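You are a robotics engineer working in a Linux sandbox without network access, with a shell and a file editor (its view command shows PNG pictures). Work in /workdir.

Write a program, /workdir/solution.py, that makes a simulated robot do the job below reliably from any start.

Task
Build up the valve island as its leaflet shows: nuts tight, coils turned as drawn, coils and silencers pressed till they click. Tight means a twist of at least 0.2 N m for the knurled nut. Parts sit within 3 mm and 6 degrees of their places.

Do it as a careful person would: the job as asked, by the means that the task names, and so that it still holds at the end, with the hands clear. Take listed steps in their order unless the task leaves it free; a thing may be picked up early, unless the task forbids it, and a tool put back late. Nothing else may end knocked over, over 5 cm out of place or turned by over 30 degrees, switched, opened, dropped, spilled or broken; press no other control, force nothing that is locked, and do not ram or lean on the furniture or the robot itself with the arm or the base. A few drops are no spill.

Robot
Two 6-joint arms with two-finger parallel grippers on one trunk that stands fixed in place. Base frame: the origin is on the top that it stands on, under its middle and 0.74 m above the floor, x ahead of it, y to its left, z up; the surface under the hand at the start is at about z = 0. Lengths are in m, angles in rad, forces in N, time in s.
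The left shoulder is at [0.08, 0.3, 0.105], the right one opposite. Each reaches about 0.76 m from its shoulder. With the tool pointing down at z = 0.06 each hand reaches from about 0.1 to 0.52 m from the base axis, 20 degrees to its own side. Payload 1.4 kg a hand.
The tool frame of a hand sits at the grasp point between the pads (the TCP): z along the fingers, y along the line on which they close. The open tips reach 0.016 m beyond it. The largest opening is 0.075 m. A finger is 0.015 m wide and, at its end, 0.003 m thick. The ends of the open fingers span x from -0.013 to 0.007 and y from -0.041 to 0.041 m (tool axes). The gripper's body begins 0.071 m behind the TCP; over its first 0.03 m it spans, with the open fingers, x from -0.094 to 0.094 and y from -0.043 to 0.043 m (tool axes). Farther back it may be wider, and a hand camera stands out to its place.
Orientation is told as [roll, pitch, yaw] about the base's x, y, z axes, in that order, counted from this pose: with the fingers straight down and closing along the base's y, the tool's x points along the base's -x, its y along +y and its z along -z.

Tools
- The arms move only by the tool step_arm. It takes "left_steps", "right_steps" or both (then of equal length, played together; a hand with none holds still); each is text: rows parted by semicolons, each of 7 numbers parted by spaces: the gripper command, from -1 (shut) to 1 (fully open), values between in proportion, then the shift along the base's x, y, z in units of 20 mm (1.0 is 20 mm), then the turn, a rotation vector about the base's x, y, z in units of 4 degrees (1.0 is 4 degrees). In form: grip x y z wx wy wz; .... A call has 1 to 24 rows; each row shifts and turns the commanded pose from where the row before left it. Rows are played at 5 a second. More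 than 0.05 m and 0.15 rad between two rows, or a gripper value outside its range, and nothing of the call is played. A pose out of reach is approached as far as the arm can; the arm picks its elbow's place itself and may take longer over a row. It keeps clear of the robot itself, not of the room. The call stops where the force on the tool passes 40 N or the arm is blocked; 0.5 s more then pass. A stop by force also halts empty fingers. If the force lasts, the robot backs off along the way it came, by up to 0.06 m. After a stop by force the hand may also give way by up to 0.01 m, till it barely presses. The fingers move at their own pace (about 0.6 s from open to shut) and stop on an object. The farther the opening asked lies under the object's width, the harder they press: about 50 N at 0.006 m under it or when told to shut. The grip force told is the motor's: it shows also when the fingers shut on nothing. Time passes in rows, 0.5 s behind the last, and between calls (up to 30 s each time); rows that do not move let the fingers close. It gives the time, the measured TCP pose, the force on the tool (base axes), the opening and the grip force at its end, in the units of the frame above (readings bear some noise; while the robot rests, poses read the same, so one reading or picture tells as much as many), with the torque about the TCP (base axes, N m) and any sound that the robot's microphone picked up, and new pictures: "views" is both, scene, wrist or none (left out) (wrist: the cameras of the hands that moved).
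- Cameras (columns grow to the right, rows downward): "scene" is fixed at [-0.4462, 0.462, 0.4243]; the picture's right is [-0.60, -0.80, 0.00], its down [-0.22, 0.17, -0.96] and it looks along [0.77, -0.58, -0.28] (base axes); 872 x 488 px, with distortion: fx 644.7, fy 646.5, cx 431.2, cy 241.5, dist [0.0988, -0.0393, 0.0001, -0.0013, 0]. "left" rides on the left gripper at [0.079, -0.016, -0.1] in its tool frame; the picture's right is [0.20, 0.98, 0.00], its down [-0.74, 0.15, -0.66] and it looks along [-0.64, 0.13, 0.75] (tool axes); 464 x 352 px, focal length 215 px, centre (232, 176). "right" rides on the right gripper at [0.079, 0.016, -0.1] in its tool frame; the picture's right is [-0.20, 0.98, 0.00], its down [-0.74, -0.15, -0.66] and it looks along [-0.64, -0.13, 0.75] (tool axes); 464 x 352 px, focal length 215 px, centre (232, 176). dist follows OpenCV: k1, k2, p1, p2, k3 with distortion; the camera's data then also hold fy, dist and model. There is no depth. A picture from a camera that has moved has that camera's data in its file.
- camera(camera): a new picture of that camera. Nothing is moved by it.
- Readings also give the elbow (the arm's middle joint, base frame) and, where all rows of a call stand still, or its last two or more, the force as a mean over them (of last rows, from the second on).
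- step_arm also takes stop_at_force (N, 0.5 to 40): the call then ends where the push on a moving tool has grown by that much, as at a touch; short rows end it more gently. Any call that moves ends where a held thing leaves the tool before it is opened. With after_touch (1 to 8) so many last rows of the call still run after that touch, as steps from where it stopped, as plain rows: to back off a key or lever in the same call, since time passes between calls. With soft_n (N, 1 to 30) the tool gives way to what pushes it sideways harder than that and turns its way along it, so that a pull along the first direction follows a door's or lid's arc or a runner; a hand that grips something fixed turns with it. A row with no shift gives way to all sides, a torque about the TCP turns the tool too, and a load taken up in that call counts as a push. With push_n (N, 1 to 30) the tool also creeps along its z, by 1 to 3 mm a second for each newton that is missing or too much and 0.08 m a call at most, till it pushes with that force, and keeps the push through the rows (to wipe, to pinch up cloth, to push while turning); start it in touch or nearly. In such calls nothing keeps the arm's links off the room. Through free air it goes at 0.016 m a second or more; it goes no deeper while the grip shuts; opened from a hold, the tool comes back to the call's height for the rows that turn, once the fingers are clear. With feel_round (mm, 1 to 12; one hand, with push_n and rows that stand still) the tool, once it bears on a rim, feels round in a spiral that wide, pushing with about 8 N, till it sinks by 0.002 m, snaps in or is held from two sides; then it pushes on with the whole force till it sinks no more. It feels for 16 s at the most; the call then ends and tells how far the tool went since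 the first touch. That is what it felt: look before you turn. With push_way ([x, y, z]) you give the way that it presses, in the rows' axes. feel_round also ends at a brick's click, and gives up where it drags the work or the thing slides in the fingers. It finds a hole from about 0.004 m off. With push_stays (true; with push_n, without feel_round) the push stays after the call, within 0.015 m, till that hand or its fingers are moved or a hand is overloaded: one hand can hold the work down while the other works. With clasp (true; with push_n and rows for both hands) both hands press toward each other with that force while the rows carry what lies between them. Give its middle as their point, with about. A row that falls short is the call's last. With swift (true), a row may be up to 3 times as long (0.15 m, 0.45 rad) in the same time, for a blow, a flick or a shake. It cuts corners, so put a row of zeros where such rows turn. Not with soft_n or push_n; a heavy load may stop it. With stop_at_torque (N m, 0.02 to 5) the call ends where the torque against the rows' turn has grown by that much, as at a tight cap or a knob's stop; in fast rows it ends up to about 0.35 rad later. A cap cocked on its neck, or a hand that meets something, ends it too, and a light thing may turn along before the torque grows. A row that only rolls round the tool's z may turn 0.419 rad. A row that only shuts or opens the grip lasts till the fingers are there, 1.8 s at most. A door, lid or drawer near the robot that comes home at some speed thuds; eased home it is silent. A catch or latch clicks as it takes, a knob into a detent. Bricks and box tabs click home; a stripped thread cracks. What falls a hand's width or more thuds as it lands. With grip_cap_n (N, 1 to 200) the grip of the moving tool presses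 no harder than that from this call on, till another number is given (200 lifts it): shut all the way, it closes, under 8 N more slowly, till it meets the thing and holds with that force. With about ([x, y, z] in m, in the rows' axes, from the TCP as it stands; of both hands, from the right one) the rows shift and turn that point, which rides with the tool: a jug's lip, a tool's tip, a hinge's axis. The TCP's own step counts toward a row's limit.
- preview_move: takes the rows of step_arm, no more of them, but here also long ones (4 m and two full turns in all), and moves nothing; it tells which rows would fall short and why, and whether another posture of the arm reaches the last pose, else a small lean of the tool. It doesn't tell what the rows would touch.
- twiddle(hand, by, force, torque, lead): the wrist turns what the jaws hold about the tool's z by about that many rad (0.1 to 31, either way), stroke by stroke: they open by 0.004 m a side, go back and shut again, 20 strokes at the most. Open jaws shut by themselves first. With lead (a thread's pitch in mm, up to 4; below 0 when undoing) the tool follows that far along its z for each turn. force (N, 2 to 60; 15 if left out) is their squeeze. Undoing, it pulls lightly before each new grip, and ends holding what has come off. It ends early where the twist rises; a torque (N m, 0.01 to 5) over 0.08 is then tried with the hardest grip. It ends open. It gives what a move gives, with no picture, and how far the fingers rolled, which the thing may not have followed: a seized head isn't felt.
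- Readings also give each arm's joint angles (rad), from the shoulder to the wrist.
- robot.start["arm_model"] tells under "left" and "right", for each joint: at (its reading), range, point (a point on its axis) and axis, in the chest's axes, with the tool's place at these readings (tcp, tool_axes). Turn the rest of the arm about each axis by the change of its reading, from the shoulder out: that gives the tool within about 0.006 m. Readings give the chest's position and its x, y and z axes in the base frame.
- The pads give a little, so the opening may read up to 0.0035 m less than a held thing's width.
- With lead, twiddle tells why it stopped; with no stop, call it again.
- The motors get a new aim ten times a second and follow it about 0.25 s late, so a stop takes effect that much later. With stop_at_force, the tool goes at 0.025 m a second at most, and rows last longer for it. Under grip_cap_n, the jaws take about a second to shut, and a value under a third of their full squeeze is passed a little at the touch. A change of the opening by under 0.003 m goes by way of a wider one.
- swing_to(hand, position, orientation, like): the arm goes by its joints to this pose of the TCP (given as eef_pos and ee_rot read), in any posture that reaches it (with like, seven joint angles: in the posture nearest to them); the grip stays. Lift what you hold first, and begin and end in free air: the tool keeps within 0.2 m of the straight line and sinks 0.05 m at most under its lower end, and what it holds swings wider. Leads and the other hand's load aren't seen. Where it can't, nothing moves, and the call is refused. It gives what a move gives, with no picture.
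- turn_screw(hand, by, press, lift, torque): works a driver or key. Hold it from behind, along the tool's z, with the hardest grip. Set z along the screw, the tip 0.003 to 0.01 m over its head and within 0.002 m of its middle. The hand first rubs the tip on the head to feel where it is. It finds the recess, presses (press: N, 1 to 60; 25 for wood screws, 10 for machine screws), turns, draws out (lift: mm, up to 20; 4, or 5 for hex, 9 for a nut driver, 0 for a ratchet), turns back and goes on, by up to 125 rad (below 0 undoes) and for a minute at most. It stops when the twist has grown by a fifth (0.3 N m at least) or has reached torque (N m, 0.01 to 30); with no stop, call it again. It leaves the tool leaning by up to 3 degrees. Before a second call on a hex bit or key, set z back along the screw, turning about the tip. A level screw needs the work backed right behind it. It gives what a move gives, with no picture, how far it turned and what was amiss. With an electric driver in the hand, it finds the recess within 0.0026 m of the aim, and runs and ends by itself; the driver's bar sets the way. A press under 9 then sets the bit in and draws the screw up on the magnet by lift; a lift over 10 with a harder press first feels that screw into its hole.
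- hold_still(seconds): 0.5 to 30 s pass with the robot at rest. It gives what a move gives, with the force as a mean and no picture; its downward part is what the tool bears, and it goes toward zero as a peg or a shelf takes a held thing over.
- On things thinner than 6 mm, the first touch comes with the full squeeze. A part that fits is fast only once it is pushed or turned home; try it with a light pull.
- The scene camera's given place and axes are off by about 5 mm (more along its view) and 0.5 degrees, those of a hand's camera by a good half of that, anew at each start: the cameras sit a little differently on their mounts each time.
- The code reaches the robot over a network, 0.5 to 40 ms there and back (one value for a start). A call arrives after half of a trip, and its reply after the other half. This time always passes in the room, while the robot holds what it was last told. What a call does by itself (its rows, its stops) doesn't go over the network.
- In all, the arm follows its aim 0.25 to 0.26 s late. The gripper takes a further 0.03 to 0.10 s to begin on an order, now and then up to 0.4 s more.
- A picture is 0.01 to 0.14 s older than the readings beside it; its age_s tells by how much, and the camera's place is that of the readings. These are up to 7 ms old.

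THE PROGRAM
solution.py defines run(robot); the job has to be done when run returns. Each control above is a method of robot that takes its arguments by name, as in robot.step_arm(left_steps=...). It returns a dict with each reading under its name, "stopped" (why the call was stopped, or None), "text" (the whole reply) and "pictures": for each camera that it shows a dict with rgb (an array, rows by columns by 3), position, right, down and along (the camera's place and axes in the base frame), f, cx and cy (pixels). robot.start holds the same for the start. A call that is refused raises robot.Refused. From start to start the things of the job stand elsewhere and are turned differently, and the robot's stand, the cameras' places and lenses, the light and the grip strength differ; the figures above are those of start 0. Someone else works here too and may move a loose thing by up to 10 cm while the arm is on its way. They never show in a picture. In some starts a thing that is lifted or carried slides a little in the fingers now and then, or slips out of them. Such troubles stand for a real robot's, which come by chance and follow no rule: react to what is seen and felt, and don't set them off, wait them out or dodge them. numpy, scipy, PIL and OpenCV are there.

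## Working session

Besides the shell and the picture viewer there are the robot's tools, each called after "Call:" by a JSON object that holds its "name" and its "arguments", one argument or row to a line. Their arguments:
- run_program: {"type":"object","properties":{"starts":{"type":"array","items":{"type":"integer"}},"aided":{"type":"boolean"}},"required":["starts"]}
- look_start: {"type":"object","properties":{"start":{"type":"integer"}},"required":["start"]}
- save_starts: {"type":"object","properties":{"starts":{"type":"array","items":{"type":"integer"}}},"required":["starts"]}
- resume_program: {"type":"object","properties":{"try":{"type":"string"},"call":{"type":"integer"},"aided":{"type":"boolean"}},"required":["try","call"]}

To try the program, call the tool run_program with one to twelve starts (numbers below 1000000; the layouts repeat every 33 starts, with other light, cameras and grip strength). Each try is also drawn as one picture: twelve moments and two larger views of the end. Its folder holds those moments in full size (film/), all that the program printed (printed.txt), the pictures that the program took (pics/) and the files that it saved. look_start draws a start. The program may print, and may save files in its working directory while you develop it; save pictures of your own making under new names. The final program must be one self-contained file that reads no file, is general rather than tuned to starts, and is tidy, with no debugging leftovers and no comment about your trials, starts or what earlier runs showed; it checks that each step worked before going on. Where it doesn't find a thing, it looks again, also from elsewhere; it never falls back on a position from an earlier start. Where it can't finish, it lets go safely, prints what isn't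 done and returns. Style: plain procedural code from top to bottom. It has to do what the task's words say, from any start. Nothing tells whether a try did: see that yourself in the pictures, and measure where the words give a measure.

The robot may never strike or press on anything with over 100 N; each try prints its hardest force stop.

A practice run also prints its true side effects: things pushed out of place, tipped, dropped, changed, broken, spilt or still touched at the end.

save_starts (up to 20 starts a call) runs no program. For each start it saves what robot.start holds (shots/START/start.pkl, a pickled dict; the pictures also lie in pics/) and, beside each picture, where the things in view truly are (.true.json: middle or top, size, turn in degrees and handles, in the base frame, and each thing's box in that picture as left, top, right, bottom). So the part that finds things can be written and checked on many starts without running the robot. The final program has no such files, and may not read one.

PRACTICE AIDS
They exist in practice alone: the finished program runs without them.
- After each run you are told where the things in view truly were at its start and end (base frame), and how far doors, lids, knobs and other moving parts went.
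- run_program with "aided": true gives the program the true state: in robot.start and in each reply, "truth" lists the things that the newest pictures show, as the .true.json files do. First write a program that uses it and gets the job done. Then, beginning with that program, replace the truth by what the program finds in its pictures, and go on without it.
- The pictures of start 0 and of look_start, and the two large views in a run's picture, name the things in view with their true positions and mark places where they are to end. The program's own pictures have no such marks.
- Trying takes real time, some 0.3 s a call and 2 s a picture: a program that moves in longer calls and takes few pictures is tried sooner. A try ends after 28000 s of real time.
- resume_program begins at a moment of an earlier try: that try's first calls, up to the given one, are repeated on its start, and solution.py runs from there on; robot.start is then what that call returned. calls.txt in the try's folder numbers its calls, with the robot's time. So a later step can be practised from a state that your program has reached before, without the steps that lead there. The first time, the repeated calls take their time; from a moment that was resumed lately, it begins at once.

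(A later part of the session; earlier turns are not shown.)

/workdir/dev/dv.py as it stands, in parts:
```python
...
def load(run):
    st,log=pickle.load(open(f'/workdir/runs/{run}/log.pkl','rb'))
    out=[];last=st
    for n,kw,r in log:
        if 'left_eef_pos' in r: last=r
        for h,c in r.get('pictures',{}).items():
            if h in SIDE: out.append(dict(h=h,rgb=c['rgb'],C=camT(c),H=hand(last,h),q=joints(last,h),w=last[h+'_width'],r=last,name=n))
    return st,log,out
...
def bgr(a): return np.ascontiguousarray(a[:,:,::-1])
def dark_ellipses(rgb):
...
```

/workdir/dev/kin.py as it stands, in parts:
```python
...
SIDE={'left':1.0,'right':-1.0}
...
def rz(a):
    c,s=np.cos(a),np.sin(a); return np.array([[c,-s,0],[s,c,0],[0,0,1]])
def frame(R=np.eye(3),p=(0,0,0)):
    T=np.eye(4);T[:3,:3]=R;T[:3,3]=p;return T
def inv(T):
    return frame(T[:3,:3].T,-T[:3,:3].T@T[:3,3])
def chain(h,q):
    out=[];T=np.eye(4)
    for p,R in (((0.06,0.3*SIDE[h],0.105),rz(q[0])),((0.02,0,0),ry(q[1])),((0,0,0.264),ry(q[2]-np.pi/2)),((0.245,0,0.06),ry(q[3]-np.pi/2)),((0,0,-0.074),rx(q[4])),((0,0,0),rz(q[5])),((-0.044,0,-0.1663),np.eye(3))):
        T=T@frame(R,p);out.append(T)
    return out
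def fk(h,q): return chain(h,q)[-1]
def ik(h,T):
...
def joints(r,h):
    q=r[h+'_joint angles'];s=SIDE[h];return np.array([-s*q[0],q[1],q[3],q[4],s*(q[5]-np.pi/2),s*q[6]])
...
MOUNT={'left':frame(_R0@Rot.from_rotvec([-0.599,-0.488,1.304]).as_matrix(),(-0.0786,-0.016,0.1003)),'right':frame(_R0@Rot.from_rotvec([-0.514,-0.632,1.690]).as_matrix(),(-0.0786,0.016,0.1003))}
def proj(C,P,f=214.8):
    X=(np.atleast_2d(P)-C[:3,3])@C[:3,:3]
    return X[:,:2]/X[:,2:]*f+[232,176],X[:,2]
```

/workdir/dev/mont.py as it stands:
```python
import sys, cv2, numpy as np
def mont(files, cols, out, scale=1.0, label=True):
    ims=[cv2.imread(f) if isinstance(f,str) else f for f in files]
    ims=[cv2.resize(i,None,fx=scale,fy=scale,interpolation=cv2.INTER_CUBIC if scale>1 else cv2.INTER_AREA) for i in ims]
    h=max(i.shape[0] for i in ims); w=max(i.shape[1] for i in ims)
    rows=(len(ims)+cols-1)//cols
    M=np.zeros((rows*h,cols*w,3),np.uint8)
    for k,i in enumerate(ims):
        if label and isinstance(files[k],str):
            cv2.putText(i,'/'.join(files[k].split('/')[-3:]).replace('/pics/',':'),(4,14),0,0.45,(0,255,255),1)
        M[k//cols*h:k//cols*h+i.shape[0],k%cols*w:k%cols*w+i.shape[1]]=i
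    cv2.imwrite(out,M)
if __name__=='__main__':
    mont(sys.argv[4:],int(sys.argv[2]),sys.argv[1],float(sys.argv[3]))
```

View /workdir/pics/m1.png

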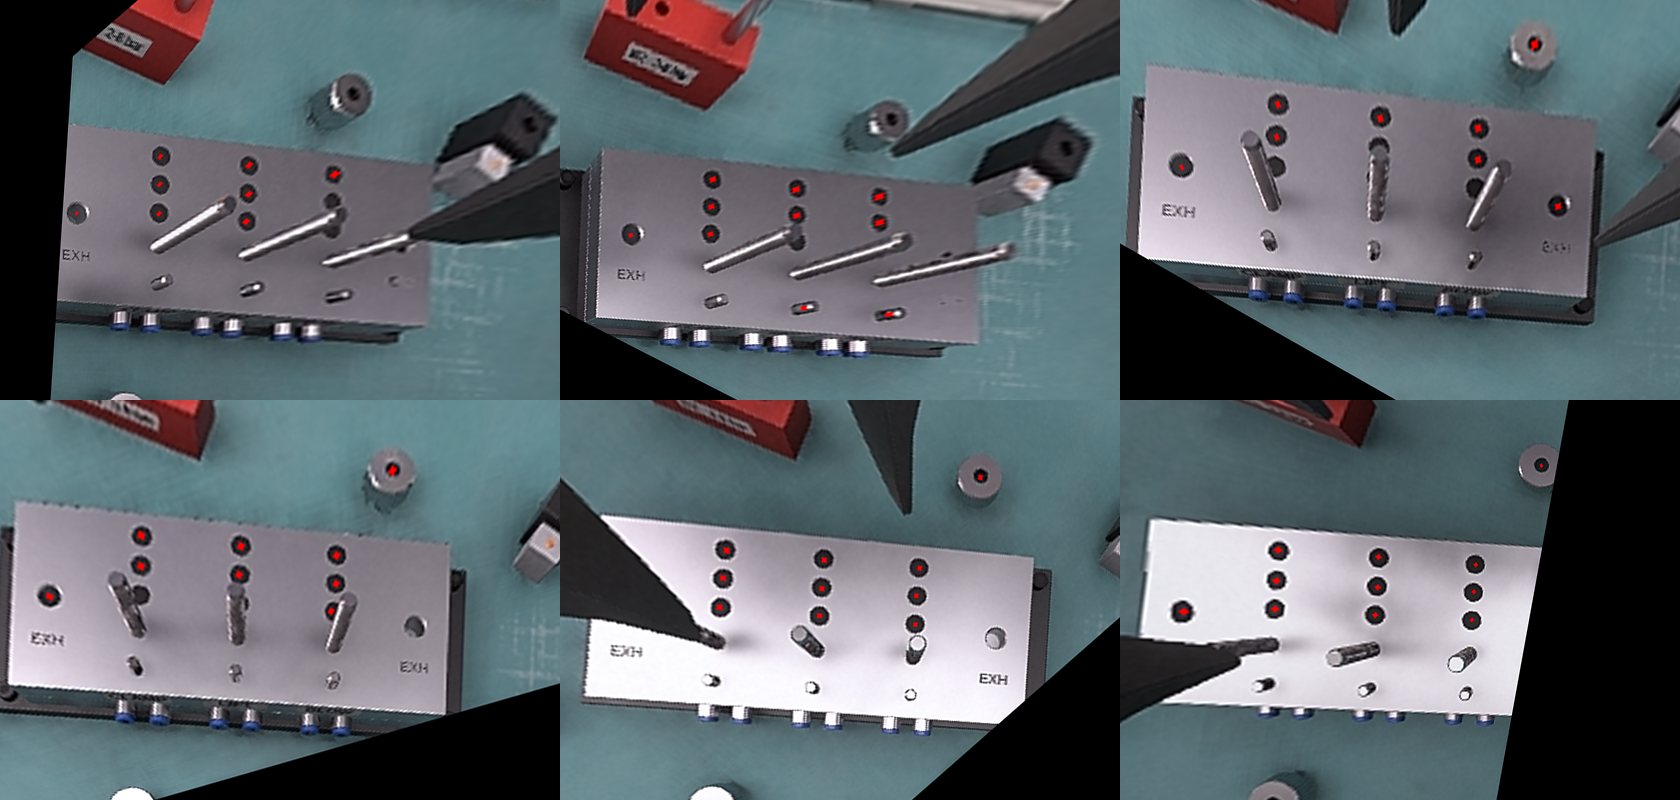

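```bash
cd /workdir && cat > dev/edge.py <<'E'
import numpy as np, cv2
from scipy.spatial import ConvexHull
from kin import *
F=214.8
def box(x0,x1,y0,y1,z0,z1): return ('box',np.array([x0,y0,z0])/1000,np.array([x1,y1,z1])/1000)
def cone(x,y,z0,z1,r0,r1=None): return ('cone',)+tuple(v/1000 for v in (x,y,z0,z1,r0,r0 if r1 is None else r1))
def ring(x,y,z,r,up=1): return ('ring',x/1000,y/1000,z/1000,r/1000,up)
def corners(s):
    if s[0]=='box': return np.array([[s[i][0],s[j][1],s[k][2]] for i in (1,2) for j in (1,2) for k in (1,2)])
    a=np.linspace(0,2*np.pi,12,endpoint=False)
    return np.vstack([np.stack([s[1]+r*np.cos(a),s[2]+r*np.sin(a),z+0*a],1) for z,r in ((s[3],s[5]),(s[4],s[6]))])
def planes(P): return np.unique(ConvexHull(P).equations.round(7),axis=0)
def solids(model): return [planes(corners(s)) for s in model if s[0]!='ring']
def hidden(P,eye,sol,grow):
    out=np.zeros(len(P),bool)
    for E in sol:
        a=E[:,:3]@eye+E[:,3]-grow;b=(P-eye)@E[:,:3].T
        t=-a/np.where(np.abs(b)<1e-12,1e-12,b)
        out|=np.where(b<0,t,0).max(1).clip(0)<np.where(b>=0,t,1).min(1).clip(None,1)
    return out
def outline(model,eye,step,like=None):
    P=[];D=[];cnt=[]
    def count(n):
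        n=n if like is None else like[len(cnt)]
        cnt.append(n);return n
    def line(a,b):
        n=count(max(2,int(np.linalg.norm(b-a)/step)))
        P.append(a+np.outer((np.arange(n)+0.5)/n,b-a));D.append(np.tile((b-a)/np.linalg.norm(b-a),(n,1)))
    def circle(x,y,z,r):
        n=count(max(12,int(2*np.pi*r/step)));a=np.arange(n)*2*np.pi/n
        P.append(np.stack([x+r*np.cos(a),y+r*np.sin(a),z+0*a],1));D.append(np.stack([-np.sin(a),np.cos(a),0*a],1))
    for s in model:
        if s[0]=='box':
            c=corners(s)
            for i in range(8):
                for b in (1,2,4):
                    if not i&b: line(c[i],c[i|b])
        elif s[0]=='ring': circle(*s[1:5])
        else:
            x,y,z0,z1,r0,r1=s[1:]
            circle(x,y,z0,r0);circle(x,y,z1,r1)
            az=np.arctan2(eye[1]-y,eye[0]-x);half=np.arccos(np.clip((r0+(r1-r0)*(eye[2]-z0)/(z1-z0))/np.hypot(eye[0]-x,eye[1]-y),-1,1))
            for a in (az-half,az+half):
                line(np.array([x+r0*np.cos(a),y+r0*np.sin(a),z0]),np.array([x+r1*np.cos(a),y+r1*np.sin(a),z1]))
    return np.vstack(P),np.vstack(D),cnt
def move(T,d): return T@frame(Rot.from_rotvec(d[3:]).as_matrix(),d[:3])
def delta(A,B):
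    T=inv(A)@B;return np.r_[T[:3,3],Rot.from_matrix(T[:3,:3]).as_rotvec()]
def pix(X,P):
    Q=P@X[:3,:3].T+X[:3,3];return Q[:,:2]/Q[:,2:]*F+[231.5,175.5],Q
def prep(rgb): return cv2.GaussianBlur(rgb.astype(np.float32),(0,0),0.6)
def measure(img,mask,model,sol,X,reach,step=None,thr=4):
    eye=inv(X)[:3,3]
    P,D,cnt=outline(model,eye,step or 3*np.linalg.norm(eye)/F)
    uv,Q=pix(X,P)
    ok=(Q[:,2]>0.02)&(uv[:,0]>3)&(uv[:,0]<460)&(uv[:,1]>3)&(uv[:,1]<348)
    if mask is not None: ok[ok]=mask[uv[ok,1].round().astype(int),uv[ok,0].round().astype(int)]==0
    ok[ok]=~hidden(P[ok],eye,sol,-0.0001)
    idx=np.nonzero(ok)[0]
    if len(idx)<8: return None
    P,D,uv,Q=P[ok],D[ok],uv[ok],Q[ok]
    t=pix(X,P+D*1e-4)[0]-uv;t/=np.linalg.norm(t,axis=1)[:,None]+1e-12;n=np.stack([-t[:,1],t[:,0]],1)
    s=np.arange(-reach-1,reach+1.01,0.5)
    S=sum(cv2.remap(img,((uv+k*t)[:,None]+n[:,None]*s[:,None]).astype(np.float32),None,cv2.INTER_CUBIC,borderMode=cv2.BORDER_REPLICATE) for k in (-1,0,1))/3
    G=np.linalg.norm(S[:,2:]-S[:,:-2],axis=2);s=s[1:-1]
    peak=(G[:,1:-1]>=G[:,:-2])&(G[:,1:-1]>G[:,2:])
    score=peak*np.minimum(G[:,1:-1],60)**0.7*np.exp(-0.5*(s[1:-1]/(0.7*reach))**2)
    j=score.argmax(1)+1;i=np.arange(len(j))
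    a,b,c=G[i,j-1],G[i,j],G[i,j+1]
    off=s[j]+0.25*np.clip((a-c)/np.minimum(a-2*b+c,-1e-6),-1,1)
    w=(score.max(1)>0)*np.clip((b-thr)/12,0,1)
    return dict(P=P,Q=Q,uv=uv,n=n,off=off,w=w,idx=idx,cnt=cnt,g=b)
def jac(m,X):
    Q,n=m['Q'],m['n']
    g=F/Q[:,2:]*np.c_[n,-(n*Q[:,:2]).sum(1)/Q[:,2]]@X[:3,:3]
    return np.c_[g,np.cross(m['P'],g)]
def fit(img,mask,model,X,sig,reaches=(6,4,3,2,2)):
    sol=solids(model);X0=X.copy();L=np.diag(1/np.array(sig)**2)
    for reach in reaches:
        m=measure(img,mask,model,sol,X,reach)
        if m is None: return X,0,None,None
        J=jac(m,X);d=np.zeros(6);e=delta(X0,X)
        for k in range(6):
            w=m['w']/(1+((m['off']-J@d)/(reach*(0.6 if k<2 else 0.25)))**2)**2
            H=J.T@(J*w[:,None]);d=np.linalg.solve(H+L,J.T@(w*m['off'])-L@e)
        X=move(X,d)
    m['res']=m['off']-J@d
    return X,np.mean((m['w']>0.1)&(np.abs(m['res'])<0.7)),H,m
def draw(rgb,ms,k=3,crop=None):
    im=cv2.resize(np.ascontiguousarray(rgb[:,:,::-1]),None,fx=k,fy=k,interpolation=cv2.INTER_CUBIC)
    for m in ms:
        good=(m['w']>0.1)&(np.abs(m.get('res',m['off']))<0.7)
        for p,g in zip(m['uv'],good): cv2.circle(im,tuple(((p+0.5)*k-0.5).round().astype(int)),1,(0,255,0) if g else (255,0,255),-1)
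    if crop:
        c=(np.vstack([m['uv'] for m in ms]).mean(0)*k);im=cv2.getRectSubPix(im,crop,tuple(c))
    return im
E
cat > dev/c1.py <<'E'
from dv import *
from edge import *
def manifold(g):
    m=[box(-g['hx'],g['hx'],-g['hy'],g['hy'],-g['h'],0),box(-g['bx'],g['bx'],-g['by'],g['by'],-g['H'],-g['h'])]
    for y in (-g['p'],0,g['p']):
        m+=[ring(g['d0']+i*g['dd'],y,g['dz'],g['dr']) for i in range(3)]
        m+=[cone(g['sx'],y,0,g['sh'],g['sr']),cone(g['px'],y,0,g['ph'],g['pr'])]
    return m+[ring(g['ex'],y,0,g['er']) for y in (-g['ey'],g['ey'])]
G=dict(hx=46,hy=112,h=26,bx=52,by=126,H=32,p=50,d0=3,dd=15,dz=0.1,dr=5.3,sx=-16,sh=44,sr=4,px=-34,ph=8,pr=3,ex=0,ey=94,er=5.5)
def locate(v,mask,G):
    E=dark_ellipses(v['rgb']);C=v['C']
    ray=np.c_[(E[:,:2]-[231.5,175.5])/F,np.ones(len(E))]@C[:3,:3].T
    P=(C[:3,3]+ray*((0.032-C[2,3])/ray[:,2:]));z=P[:,0]+1j*P[:,1]
    D=np.array([(G['d0']+i*G['dd']+1j*y)/1000 for y in (-G['p'],0,G['p']) for i in range(3)])
    best=None
    for i in range(len(z)):
      for j in range(len(z)):
        for a in range(9):
          for b in range((a//3+1)*3,9):
            k=(z[j]-z[i])/(D[b]-D[a])
            if not .8<abs(k)<1.25 or k.real<0.5: continue
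            d=np.abs((D-D[a])[:,None]*k+z[i]-z)
            sc=np.maximum(0,1-(d.min(1)/0.004)**2).sum()
            if best is None or sc>best[0]: best=(sc,d,k,z[i]-k*D[a])
    if best is None or best[0]<4.5: return None
    sc,d,k,o=best;ok=d.min(1)<0.004
    X=inv(C)@frame(rz(np.angle(k)),(o.real,o.imag,0.032))
    from scipy.optimize import least_squares
    P=np.c_[D.real,D.imag,0*D.real][ok];uv=E[d.argmin(1)[ok],:2]
    s=least_squares(lambda x:np.r_[(pix(move(X,x),P)[0]-uv).ravel()/0.2,x[3:]/0.07],np.zeros(6))
    return fit(prep(v['rgb']),mask,manifold(G),move(X,s.x),[.01]*3+[.05]*3,(3,3,2,2))
def finger_mask(V):
    a=np.percentile(np.array([v['rgb'].max(2) for v in V]),60,axis=0)
    b=np.percentile(np.array([v['rgb'][...,1].astype(int)-v['rgb'][...,0] for v in V]),90,axis=0)
    m=((a<85)&(b<10)).astype(np.uint8);m[300:]=1
    return cv2.dilate(m,np.ones((7,7)))
if __name__=='__main__':
    from scipy.optimize import least_squares
    A=[]
    for run in ('004_start1','004_start14','004_start0','004_start9'):
        st,log,V=load(run)
        for h in SIDE:
            W=[v for v in V if v['h']==h and v['name']=='camera'];mask=finger_mask(W)
            for v in W:
                r=locate(v,mask,G)
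                if r is None: continue
                v.update(X=r[0],sc=r[1],mask=mask,run=run);A.append(v)
    print(len(A),np.percentile([v['sc'] for v in A],[0,10,50,90]))
    keys=[k for k in G if k!='p']
    for it,reach in enumerate((5,4,4,3,3,2,2,2)):
        N=np.eye(len(keys))*1e-3;B=np.zeros(len(keys));keep=[]
        M=manifold(G);sol=solids(M)
        for v in A[::2]:
            X=v['X'];m=measure(prep(v['rgb']),v['mask'],M,sol,X,reach);J=jac(m,X);eye=inv(X)[:3,3]
            K=np.array([((pix(X,outline(manifold({**G,k:G[k]+0.1}),eye,1,m['cnt'])[0][m['idx']])[0]-m['uv'])*m['n']).sum(1)/0.1 for k in keys]).T
            keep.append([v,m,J,K,np.zeros(6)])
        dg=np.zeros(len(keys))
        for inner in range(8):
            N=np.eye(len(keys))*1e-3;B=np.zeros(len(keys));tmp=[]
            for v,m,J,K,d in keep:
                w=m['w']/(1+((m['off']-J@d-K@dg)/(reach*.3))**2)**2
                Hi=np.linalg.inv(J.T@(J*w[:,None]));JK=J.T@(K*w[:,None]);Jr=J.T@(w*m['off'])
                N+=K.T@(K*w[:,None])-JK.T@Hi@JK;B+=K.T@(w*m['off'])-JK.T@Hi@Jr;tmp.append((Hi,JK,Jr))
            dg=np.linalg.solve(N,B)
            for k,(Hi,JK,Jr) in zip(keep,tmp): k[4]=Hi@(Jr-JK@dg)
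        for v,m,J,K,d in keep: v['X']=move(v['X'],d)
        for k,x in zip(keys,dg): G[k]+=x
    print({k:round(float(x),2) for k,x in G.items()})
    for v in A:
        v['X'],v['sc'],v['Hs'],v['m']=locate(v,v['mask'],G)
    print(np.percentile([v['sc'] for v in A],[0,10,50,90]))
    pickle.dump((G,A),open('/workdir/dev/c1.pkl','wb'))
    mont([draw(v['rgb'],[v['m']],3,(880,560)) for v in A[10:200:50]],2,'/workdir/pics/m1.png')
E
cd dev && time python3 c1.py
```

```text
287 [0.3188 0.5249 0.6206 0.6911]
{'hx': 45.71, 'hy': 112.03, 'h': 30.2, 'bx': 49.96, 'by': 121.68, 'H': 30.15, 'p': 50.0, 'd0': 4.11, 'dd': 14.98, 'dz': 0.13, 'dr': 4.75, 'sx': -13.83, 'sh': 39.93, 'sr': 3.76, 'px': -33.83, 'ph': 8.4, 'pr': 2.93, 'ex': -0.02, 'ey': 93.77, 'er': 5.39}
[0.2943 0.7217 0.8445 0.929 ]
real	1m6.315s
user	1m4.347s
sys	0m1.841s
```

View /workdir/pics/m1.png

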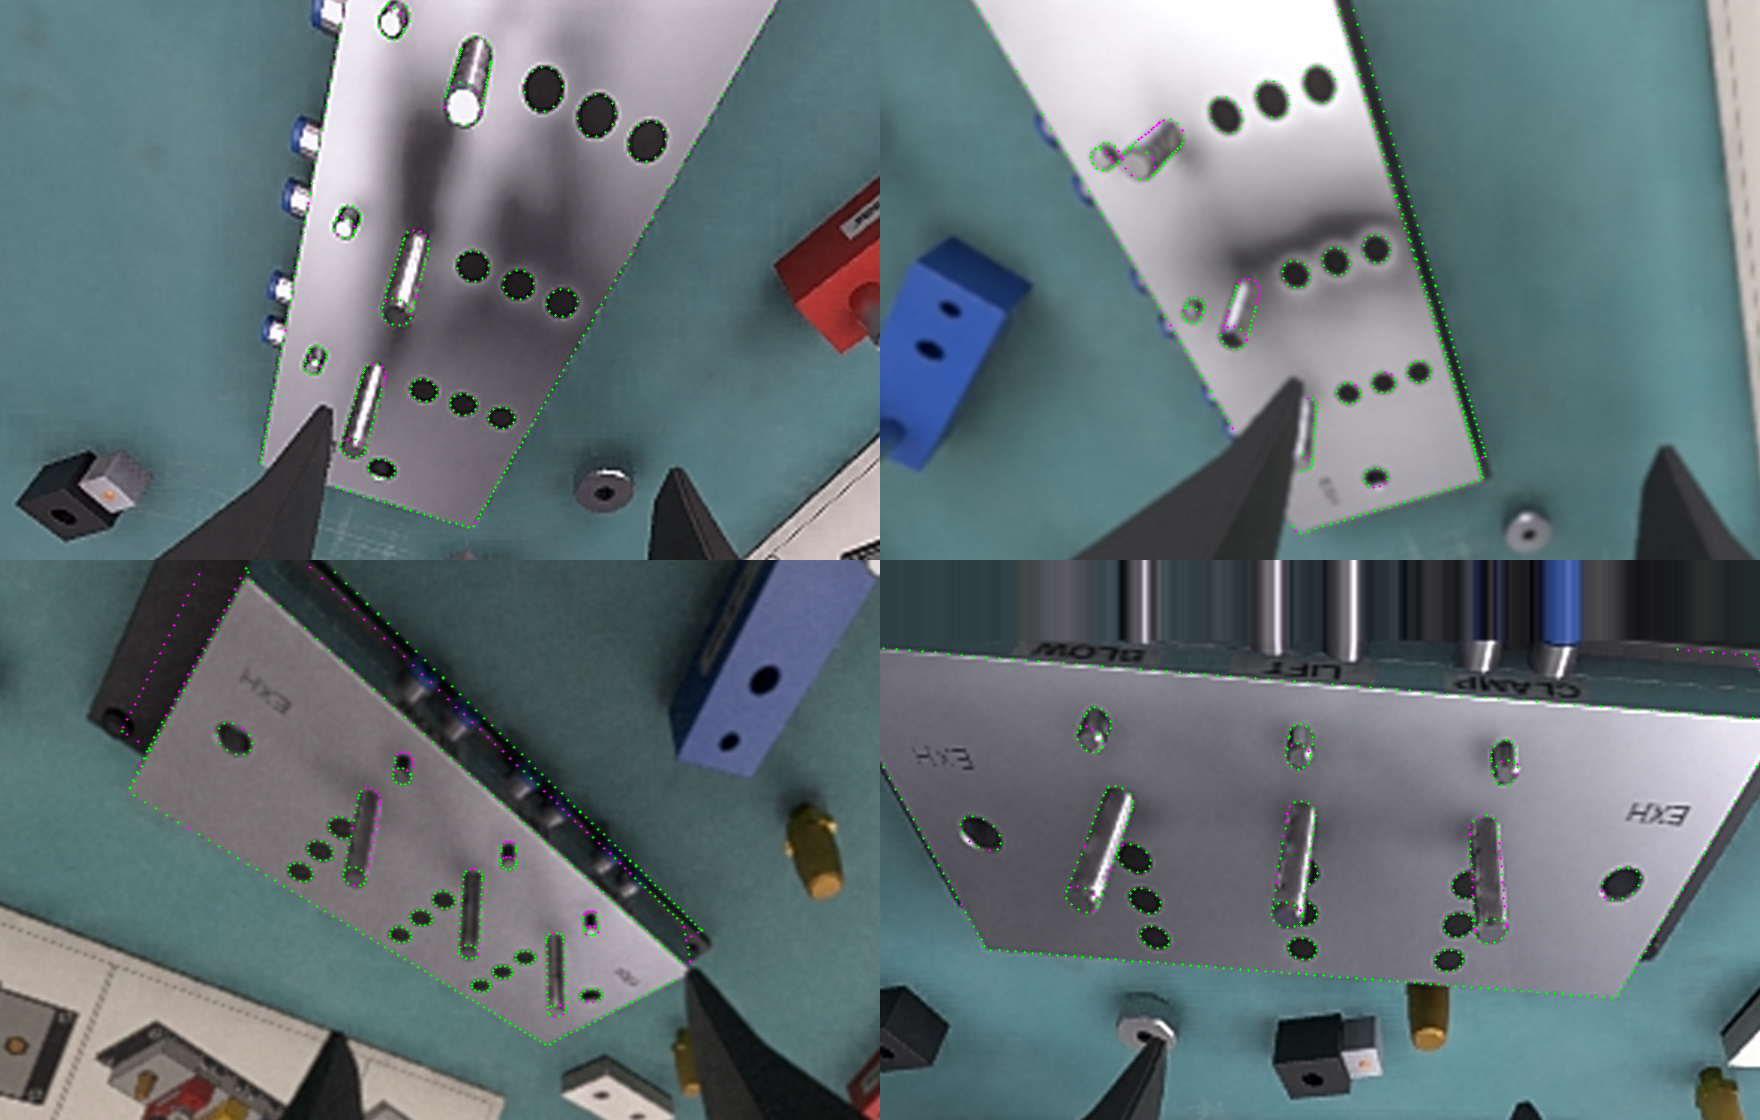

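```bash
cd /workdir/dev && sed -i 's/^G=dict(hx=46.*/G=dict(hx=46,hy=112,h=24,bx=50,by=128,H=30,p=50,d0=4,dd=15,dz=0.1,dr=4.8,sx=-14,sh=40,sr=3.8,px=-34,ph=8.4,pr=3,ex=0,ey=94,er=5.4)/' c1.py && python3 c1.py && cat > c2.py <<'E'
from dv import *
from edge import *
from scipy.optimize import least_squares
G,A=pickle.load(open('c1.pkl','rb'))
def grav(h,q):
    ch=chain(h,q)
    ms=[(1,1.5,(0,0,0.13)),(2,1.0,(0.12,0,0.055)),(3,0.45,(0,0,-0.05)),(4,0.4,(0,0,0)),(5,0.7,(0,0,-0.06))]
    ax=[2,1,1,1,0,2];t=np.zeros(6)
    for k,m,c in ms:
        p=ch[k][:3,:3]@c+ch[k][:3,3]
        for j in range(k+1): t[j]+=np.cross(p-ch[j][:3,3],[0,0,-9.81*m])@ch[j][:3,ax[j]]
    return t
if __name__=='__main__':
  for run in ('004_start1','004_start14','004_start0','004_start9'):
    st,log,V=load(run)
    for h in SIDE:
        W=[v for v in A if v['run']==run and v['h']==h and v['sc']>0.68]
        allq=[joints(st,h)]+[v['q'] for v in V if v['h']==h]
        for v in W:
            k=[i for i,q in enumerate(allq) if np.allclose(q,v['q'])][0]
            v['dq']=allq[k]-allq[k-1];v['qq']=ik(h,v['H']);v['tau']=grav(h,v['qq'])
        if len(W)<20: continue
        M0=W[0]['C']@W[0]['X']
        for name,feat in (('off',lambda v:np.zeros((6,0))),('grav',lambda v:np.diag(v['tau'])[:,1:5]),('grav+back',lambda v:np.c_[np.diag(v['tau'])[:,1:5],np.diag(np.sign(v['dq']))]),('grav+back+scale',lambda v:np.c_[np.diag(v['tau'])[:,1:5],np.diag(np.sign(v['dq'])),np.diag(v['qq']-[0,.4,1.3,1.4,0,0])])):
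            n=feat(W[0]).shape[1]
            def res(x):
                M=frame(rz(x[3]),x[:3]);mt=move(MOUNT[h],x[4:10]);o=[]
                for v in W:
                    T=fk(h,v['qq']+x[10:16]+feat(v)@x[16:])
                    o.append(delta(M,T@mt@v['X']))
                return np.array(o)
            x0=np.r_[M0[:3,3],np.arctan2(M0[1,0],M0[0,0]),np.zeros(12+n)]
            s=least_squares(lambda x:np.r_[(res(x)/([.001]*3+[.005]*3)).ravel(),x[4:10]/([.003]*3+[.005]*3),x[10:]/.04,(x[2]-0.03)/0.002],x0,loss='soft_l1')
            r=res(s.x);x=s.x
            print(run,h,name,len(W),'rms mm',(r[:,:3].std(0)*1e3).round(2),'deg',np.degrees(r[:,3:].std(0)).round(2))
            if name!='grav':print('     M',x[:4],'mt',(x[4:7]*1e3).round(1),np.degrees(x[7:10]).round(2),'off',np.degrees(x[10:16]).round(2),np.degrees(x[16:]).round(2))
E
time python3 c2.py
```

```text
287 [0.309  0.739  0.8422 0.9141]
{'hx': 45.71, 'hy': 111.98, 'h': 28.76, 'bx': 50.27, 'by': 133.19, 'H': 28.77, 'p': 50.0, 'd0': 4.15, 'dd': 14.98, 'dz': 0.1, 'dr': 4.75, 'sx': -13.79, 'sh': 39.97, 'sr': 3.77, 'px': -33.82, 'ph': 8.42, 'pr': 2.93, 'ex': 0.01, 'ey': 93.71, 'er': 5.38}
[0.3891 0.7436 0.8584 0.9354]
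004_start1 left off 39 rms mm [0.96 0.72 0.7 ] deg [0.27 0.38 0.16]
     M [ 0.2987  0.1691  0.0326 -0.0225] mt [-0.9  0.1 -5.7] [ 0.21 -0.03 -0.04] off [ 0.    0.33 -0.15 -2.42 -3.99  2.24] []
004_start1 left grav 39 rms mm [0.86 0.69 0.71] deg [0.26 0.37 0.15]
004_start1 left grav+back 39 rms mm [0.78 0.68 0.72] deg [0.27 0.34 0.15]
     M [ 0.298   0.1693  0.0315 -0.022 ] mt [-0.8 -2.3 -2.8] [ 0.22 -0.02 -0.03] off [ 0.   -0.08 -1.42 -1.83 -3.99  2.3 ] [ 0.04  0.17  0.2   1.37  0.04 -0.05 -0.03 -0.05 -0.08 -0.04]
004_start1 left grav+back+scale 39 rms mm [0.74 0.69 0.71] deg [0.27 0.34 0.15]
     M [ 0.2974  0.1691  0.0307 -0.0237] mt [-0.8 -2.3 -2.9] [ 0.23 -0.02 -0.03] off [-0.    0.52 -1.75 -2.02 -3.98  2.28] [-0.04  0.3   0.35  0.41  0.02 -0.04 -0.01 -0.06 -0.09 -0.02  0.2   0.7  -0.11  0.38 -0.33 -0.01]
004_start14 left off 38 rms mm [0.81 0.67 1.39] deg [0.26 0.49 0.17]
     M [ 0.2904  0.0354  0.0364 -0.0015] mt [-2.   6.2  0.6] [ 0.18 -0.16 -0.06] off [-0.    0.1   0.43  0.05  1.91 -1.73] []
004_start14 left grav 38 rms mm [0.84 0.72 1.39] deg [0.23 0.49 0.17]
004_start14 left grav+back 38 rms mm [0.77 0.65 1.38] deg [0.23 0.48 0.16]
     M [ 0.2914  0.0344  0.0333 -0.0016] mt [-2.   4.8  2. ] [ 0.17 -0.17 -0.06] off [-0.    0.75  2.47 -0.31  1.96 -1.74] [-0.06 -0.39  0.63 -0.67  0.02 -0.01 -0.04 -0.04 -0.1   0.01]
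004_start14 left grav+back+scale 38 rms mm [0.74 0.68 1.4 ] deg [0.22 0.47 0.16]
     M [ 0.2912  0.0341  0.031  -0.0022] mt [-2.   5.2  1.6] [ 0.18 -0.16 -0.05] off [ 0.    0.29  2.   -0.94  1.97 -1.72] [-0.01 -0.18  0.97  0.06  0.01  0.   -0.03 -0.06 -0.11  0.01  0.07 -0.46 -0.03  0.89  0.44 -0.02]
004_start14 right off 36 rms mm [0.91 0.79 0.98] deg [0.27 0.52 0.18]
     M [0.2873 0.0345 0.0317 0.0153] mt [-2.6  1.1 -5.3] [ 0.21 -0.07  0.01] off [ 0.    0.92  0.29 -0.02  0.19 -1.28] []
004_start14 right grav 36 rms mm [0.89 0.76 1.01] deg [0.26 0.49 0.17]
004_start14 right grav+back 36 rms mm [0.59 0.68 1.02] deg [0.26 0.49 0.14]
     M [0.2869 0.0335 0.0306 0.0138] mt [-2.7 -1.2 -2.2] [ 0.23 -0.06  0.02] off [-0.    0.04 -0.26  0.36  0.16 -1.36] [ 0.06  0.08  0.52  1.3   0.07 -0.02  0.01 -0.03 -0.08 -0.02]
004_start14 right grav+back+scale 36 rms mm [0.58 0.67 0.99] deg [0.26 0.49 0.13]
     M [0.2868 0.0332 0.0299 0.0136] mt [-2.7 -0.8 -2.6] [ 0.23 -0.06  0.02] off [ 0.   -0.6  -0.11  0.02  0.15 -1.33] [ 0.12  0.14  0.6   0.33  0.07 -0.    0.03 -0.03 -0.08 -0.06 -0.01 -0.63 -0.23  0.13 -0.35  0.04]
004_start0 left off 35 rms mm [1.25 0.71 1.08] deg [0.18 0.39 0.17]
     M [ 0.3053 -0.1187  0.0303  0.0025] mt [-2.3  1.7 -0.4] [-0.18 -0.03  0.02] off [ 0.    0.87  0.07 -2.88  1.9   0.17] []
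004_start0 left grav 35 rms mm [1.23 0.75 1.1 ] deg [0.16 0.36 0.16]
004_start0 left grav+back 35 rms mm [0.94 0.66 1.06] deg [0.15 0.36 0.12]
     M [ 0.3051 -0.1177  0.0299  0.0027] mt [-2.3  0.1  1.6] [-0.18 -0.04  0.01] off [ 0.    0.34  1.29 -2.71  1.93  0.1 ] [ 0.02 -0.22  0.44  0.38  0.07 -0.05 -0.01 -0.03 -0.12  0.08]
004_start0 left grav+back+scale 35 rms mm [0.93 0.65 1.06] deg [0.14 0.35 0.11]
     M [ 0.305  -0.1178  0.0303  0.0024] mt [-2.3 -0.   1.8] [-0.17 -0.04  0.01] off [ 0.   -0.12  2.03 -2.57  1.93  0.1 ] [ 0.07 -0.39  0.33  0.24  0.07 -0.06 -0.02 -0.03 -0.12  0.08  0.02 -0.42 -0.01 -0.38 -0.08 -0.01]
004_start0 right off 35 rms mm [0.68 0.54 0.67] deg [0.21 0.46 0.15]
     M [ 0.2876 -0.1189  0.0359  0.0057] mt [ 1.1  0.7 -5. ] [ 0.08 -0.07 -0.08] off [-0.    0.14  0.03  0.51  0.06 -0.4 ] []
004_start0 right grav 35 rms mm [0.68 0.53 0.62] deg [0.21 0.45 0.15]
004_start0 right grav+back 35 rms mm [0.59 0.43 0.61] deg [0.2  0.43 0.12]
     M [ 0.2876 -0.1188  0.0321  0.0062] mt [ 1.2 -0.3 -3.7] [ 0.09 -0.07 -0.09] off [-0.   -0.03  1.53 -0.08  0.08 -0.34] [ 0.02 -0.18  0.55 -0.23  0.07 -0.09 -0.02  0.04 -0.08 -0.03]
004_start0 right grav+back+scale 35 rms mm [0.55 0.42 0.62] deg [0.2  0.43 0.1 ]
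     M [ 0.2869 -0.1186  0.0316  0.0078] mt [ 1.2 -0.3 -3.7] [ 0.09 -0.07 -0.09] off [ 0.    0.39  1.57 -0.2   0.08 -0.35] [-0.05 -0.13  0.63 -0.12  0.05 -0.07 -0.    0.03 -0.09 -0.07  0.19  0.52 -0.09  0.15  0.1   0.02]
004_start9 left off 36 rms mm [0.91 0.58 0.82] deg [0.31 0.48 0.16]
     M [ 0.3065 -0.0264  0.0308 -0.0134] mt [ 2.3  0.3 -6.3] [ 0.04  0.03 -0.07] off [ 0.    0.37  0.21 -4.74 -0.9   4.46] []
004_start9 left grav 36 rms mm [0.85 0.61 0.74] deg [0.27 0.45 0.14]
004_start9 left grav+back 36 rms mm [0.73 0.59 0.71] deg [0.26 0.44 0.13]
     M [ 0.3064 -0.0265  0.0293 -0.013 ] mt [ 2.3 -2.4 -3.1] [ 0.02  0.03 -0.06] off [-0.    0.09 -0.19 -4.31 -0.9   4.45] [ 0.02  0.01  0.44  1.49  0.03 -0.04  0.01 -0.   -0.1   0.03]
004_start9 left grav+back+scale 36 rms mm [0.7  0.6  0.72] deg [0.27 0.44 0.12]
     M [ 0.3047 -0.0269  0.0296 -0.0168] mt [ 2.3 -2.7 -2.9] [ 0.02  0.03 -0.06] off [-0.   -0.29  0.13 -4.19 -0.9   4.46] [ 0.05 -0.05  0.43  0.1   0.02 -0.04  0.   -0.   -0.11  0.01  0.23 -0.11  0.05 -0.09 -0.52 -0.02]
004_start9 right off 36 rms mm [0.95 0.71 0.94] deg [0.24 0.3  0.19]
     M [ 0.2938 -0.0168  0.0316  0.0126] mt [-0.6  5.7  0.8] [0.13 0.16 0.14] off [-0.    0.52  0.58 -1.78  0.83  0.9 ] []
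004_start9 right grav 36 rms mm [0.96 0.7  0.96] deg [0.26 0.29 0.18]
004_start9 right grav+back 36 rms mm [0.71 0.67 0.97] deg [0.26 0.29 0.14]
     M [ 0.2931 -0.0178  0.0312  0.0121] mt [-0.6  4.8  2.1] [0.12 0.16 0.14] off [-0.   -0.07 -0.26 -1.67  0.81  0.84] [ 0.03  0.2   0.13  0.54  0.1  -0.04 -0.05  0.   -0.04  0.02]
004_start9 right grav+back+scale 36 rms mm [0.67 0.66 0.97] deg [0.26 0.29 0.12]
     M [ 0.2912 -0.0176  0.0301  0.016 ] mt [-0.7  4.9  1.9] [0.13 0.16 0.14] off [ 0.   -0.74 -0.01 -2.02  0.79  0.88] [ 0.08  0.27  0.46  0.52  0.09 -0.03 -0.04 -0.01 -0.05 -0.04  0.29 -0.23  0.04  0.72  0.12  0.02]
real	0m27.586s
user	0m27.642s
sys	0m0.135s
```

```bash
cd /workdir/dev && cat > c3.py <<'E'
from dv import *
from edge import *
G,A=pickle.load(open('c1.pkl','rb'))
for run in ('004_start1','004_start14','004_start0','004_start9'):
    for h in SIDE:
        W=[v for v in A if v['run']==run and v['h']==h and v['sc']>0.68]
        keep=[]
        for v in W:
            m=v['m'];J=jac(m,v['X']);u=(m['uv']-[231.5,175.5]);r2=(u**2).sum(1)/F**2;un=(u*m['n']).sum(1)
            K=np.c_[un,u[:,1]*m['n'][:,1],m['n'],un*r2,un*r2**2]
            keep.append([v,m,J,K,np.zeros(6)])
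        dg=np.zeros(6)
        for inner in range(8):
            N=np.eye(6)*1e-3;B=np.zeros(6);tmp=[];rr=[]
            for v,m,J,K,d in keep:
                r=(m['off']-J@d-K@dg);rr.append(r[m['w']>.5])
                w=m['w']/(1+(r/.6)**2)**2
                Hi=np.linalg.inv(J.T@(J*w[:,None]));JK=J.T@(K*w[:,None]);Jr=J.T@(w*m['off'])
                N+=K.T@(K*w[:,None])-JK.T@Hi@JK;B+=K.T@(w*m['off'])-JK.T@Hi@Jr;tmp.append((Hi,JK,Jr))
            dg=np.linalg.solve(N,B)
            if inner==0: r0=np.median(np.abs(np.concatenate(rr)))
            for k,(Hi,JK,Jr) in zip(keep,tmp): k[4]=Hi@(Jr-JK@dg)
        print(run,h,len(W),'f fy cx cy k1 k2',dg,'med res',round(r0,3),np.median(np.abs(np.concatenate(rr))).round(3))
E
python3 c3.py
```

```text
004_start1 left 39 f fy cx cy k1 k2 [ 0.0021 -0.0039  0.0981  1.3921 -0.0004 -0.0001] med res 0.156 0.156
004_start1 right 12 f fy cx cy k1 k2 [-0.0077  0.0028 -0.37    0.4432 -0.     -0.0035] med res 0.148 0.142
004_start14 left 38 f fy cx cy k1 k2 [ 0.0023 -0.0084  0.1407  2.4695  0.0006 -0.0009] med res 0.238 0.235
004_start14 right 36 f fy cx cy k1 k2 [-0.0057  0.0002  0.0151 -0.0862 -0.0001 -0.0007] med res 0.178 0.179
004_start0 left 35 f fy cx cy k1 k2 [-0.0031  0.0005  0.3847 -0.2143  0.0023 -0.0025] med res 0.172 0.174
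004_start0 right 35 f fy cx cy k1 k2 [-0.0007 -0.0006  0.0109  0.5279  0.001  -0.0008] med res 0.15 0.151
004_start9 left 36 f fy cx cy k1 k2 [ 0.0004 -0.0017  0.3319  0.7096  0.0003 -0.0003] med res 0.169 0.17
004_start9 right 36 f fy cx cy k1 k2 [-0.0018 -0.0043 -0.0437  1.57   -0.0012 -0.0004] med res 0.16 0.162
```

```bash
cd /workdir/dev && cat > c4.py <<'E'
from dv import *
from edge import *
G,A=pickle.load(open('c1.pkl','rb'))
out={}
for run in ('004_start1','004_start0','004_start9'):
    st,log,V=load(run)
    for t in st['truth']:
        k=t['name'].split()[-1]
        for v in V:
            if v['name']!='camera': continue
            uv,d=proj(v['C'],np.array(t['centre']))
            if 60<uv[0,0]<404 and 45<uv[0,1]<130 and d[0]>0: out.setdefault(k,[]).append((d[0],cv2.resize(cv2.getRectSubPix(bgr(v['rgb']),(160,160) if k=='valve' else (90,90),tuple(uv[0])),(280,280),interpolation=cv2.INTER_CUBIC)))
ims=[]
for k in ('valve','coil','nut','silencer'):
    ims+=[i for d,i in sorted(out[k],key=lambda x:x[0])[:12:2]]
mont(ims,6,'/workdir/pics/m1.png')
E
python3 c4.py
```

```text
(no output)
```

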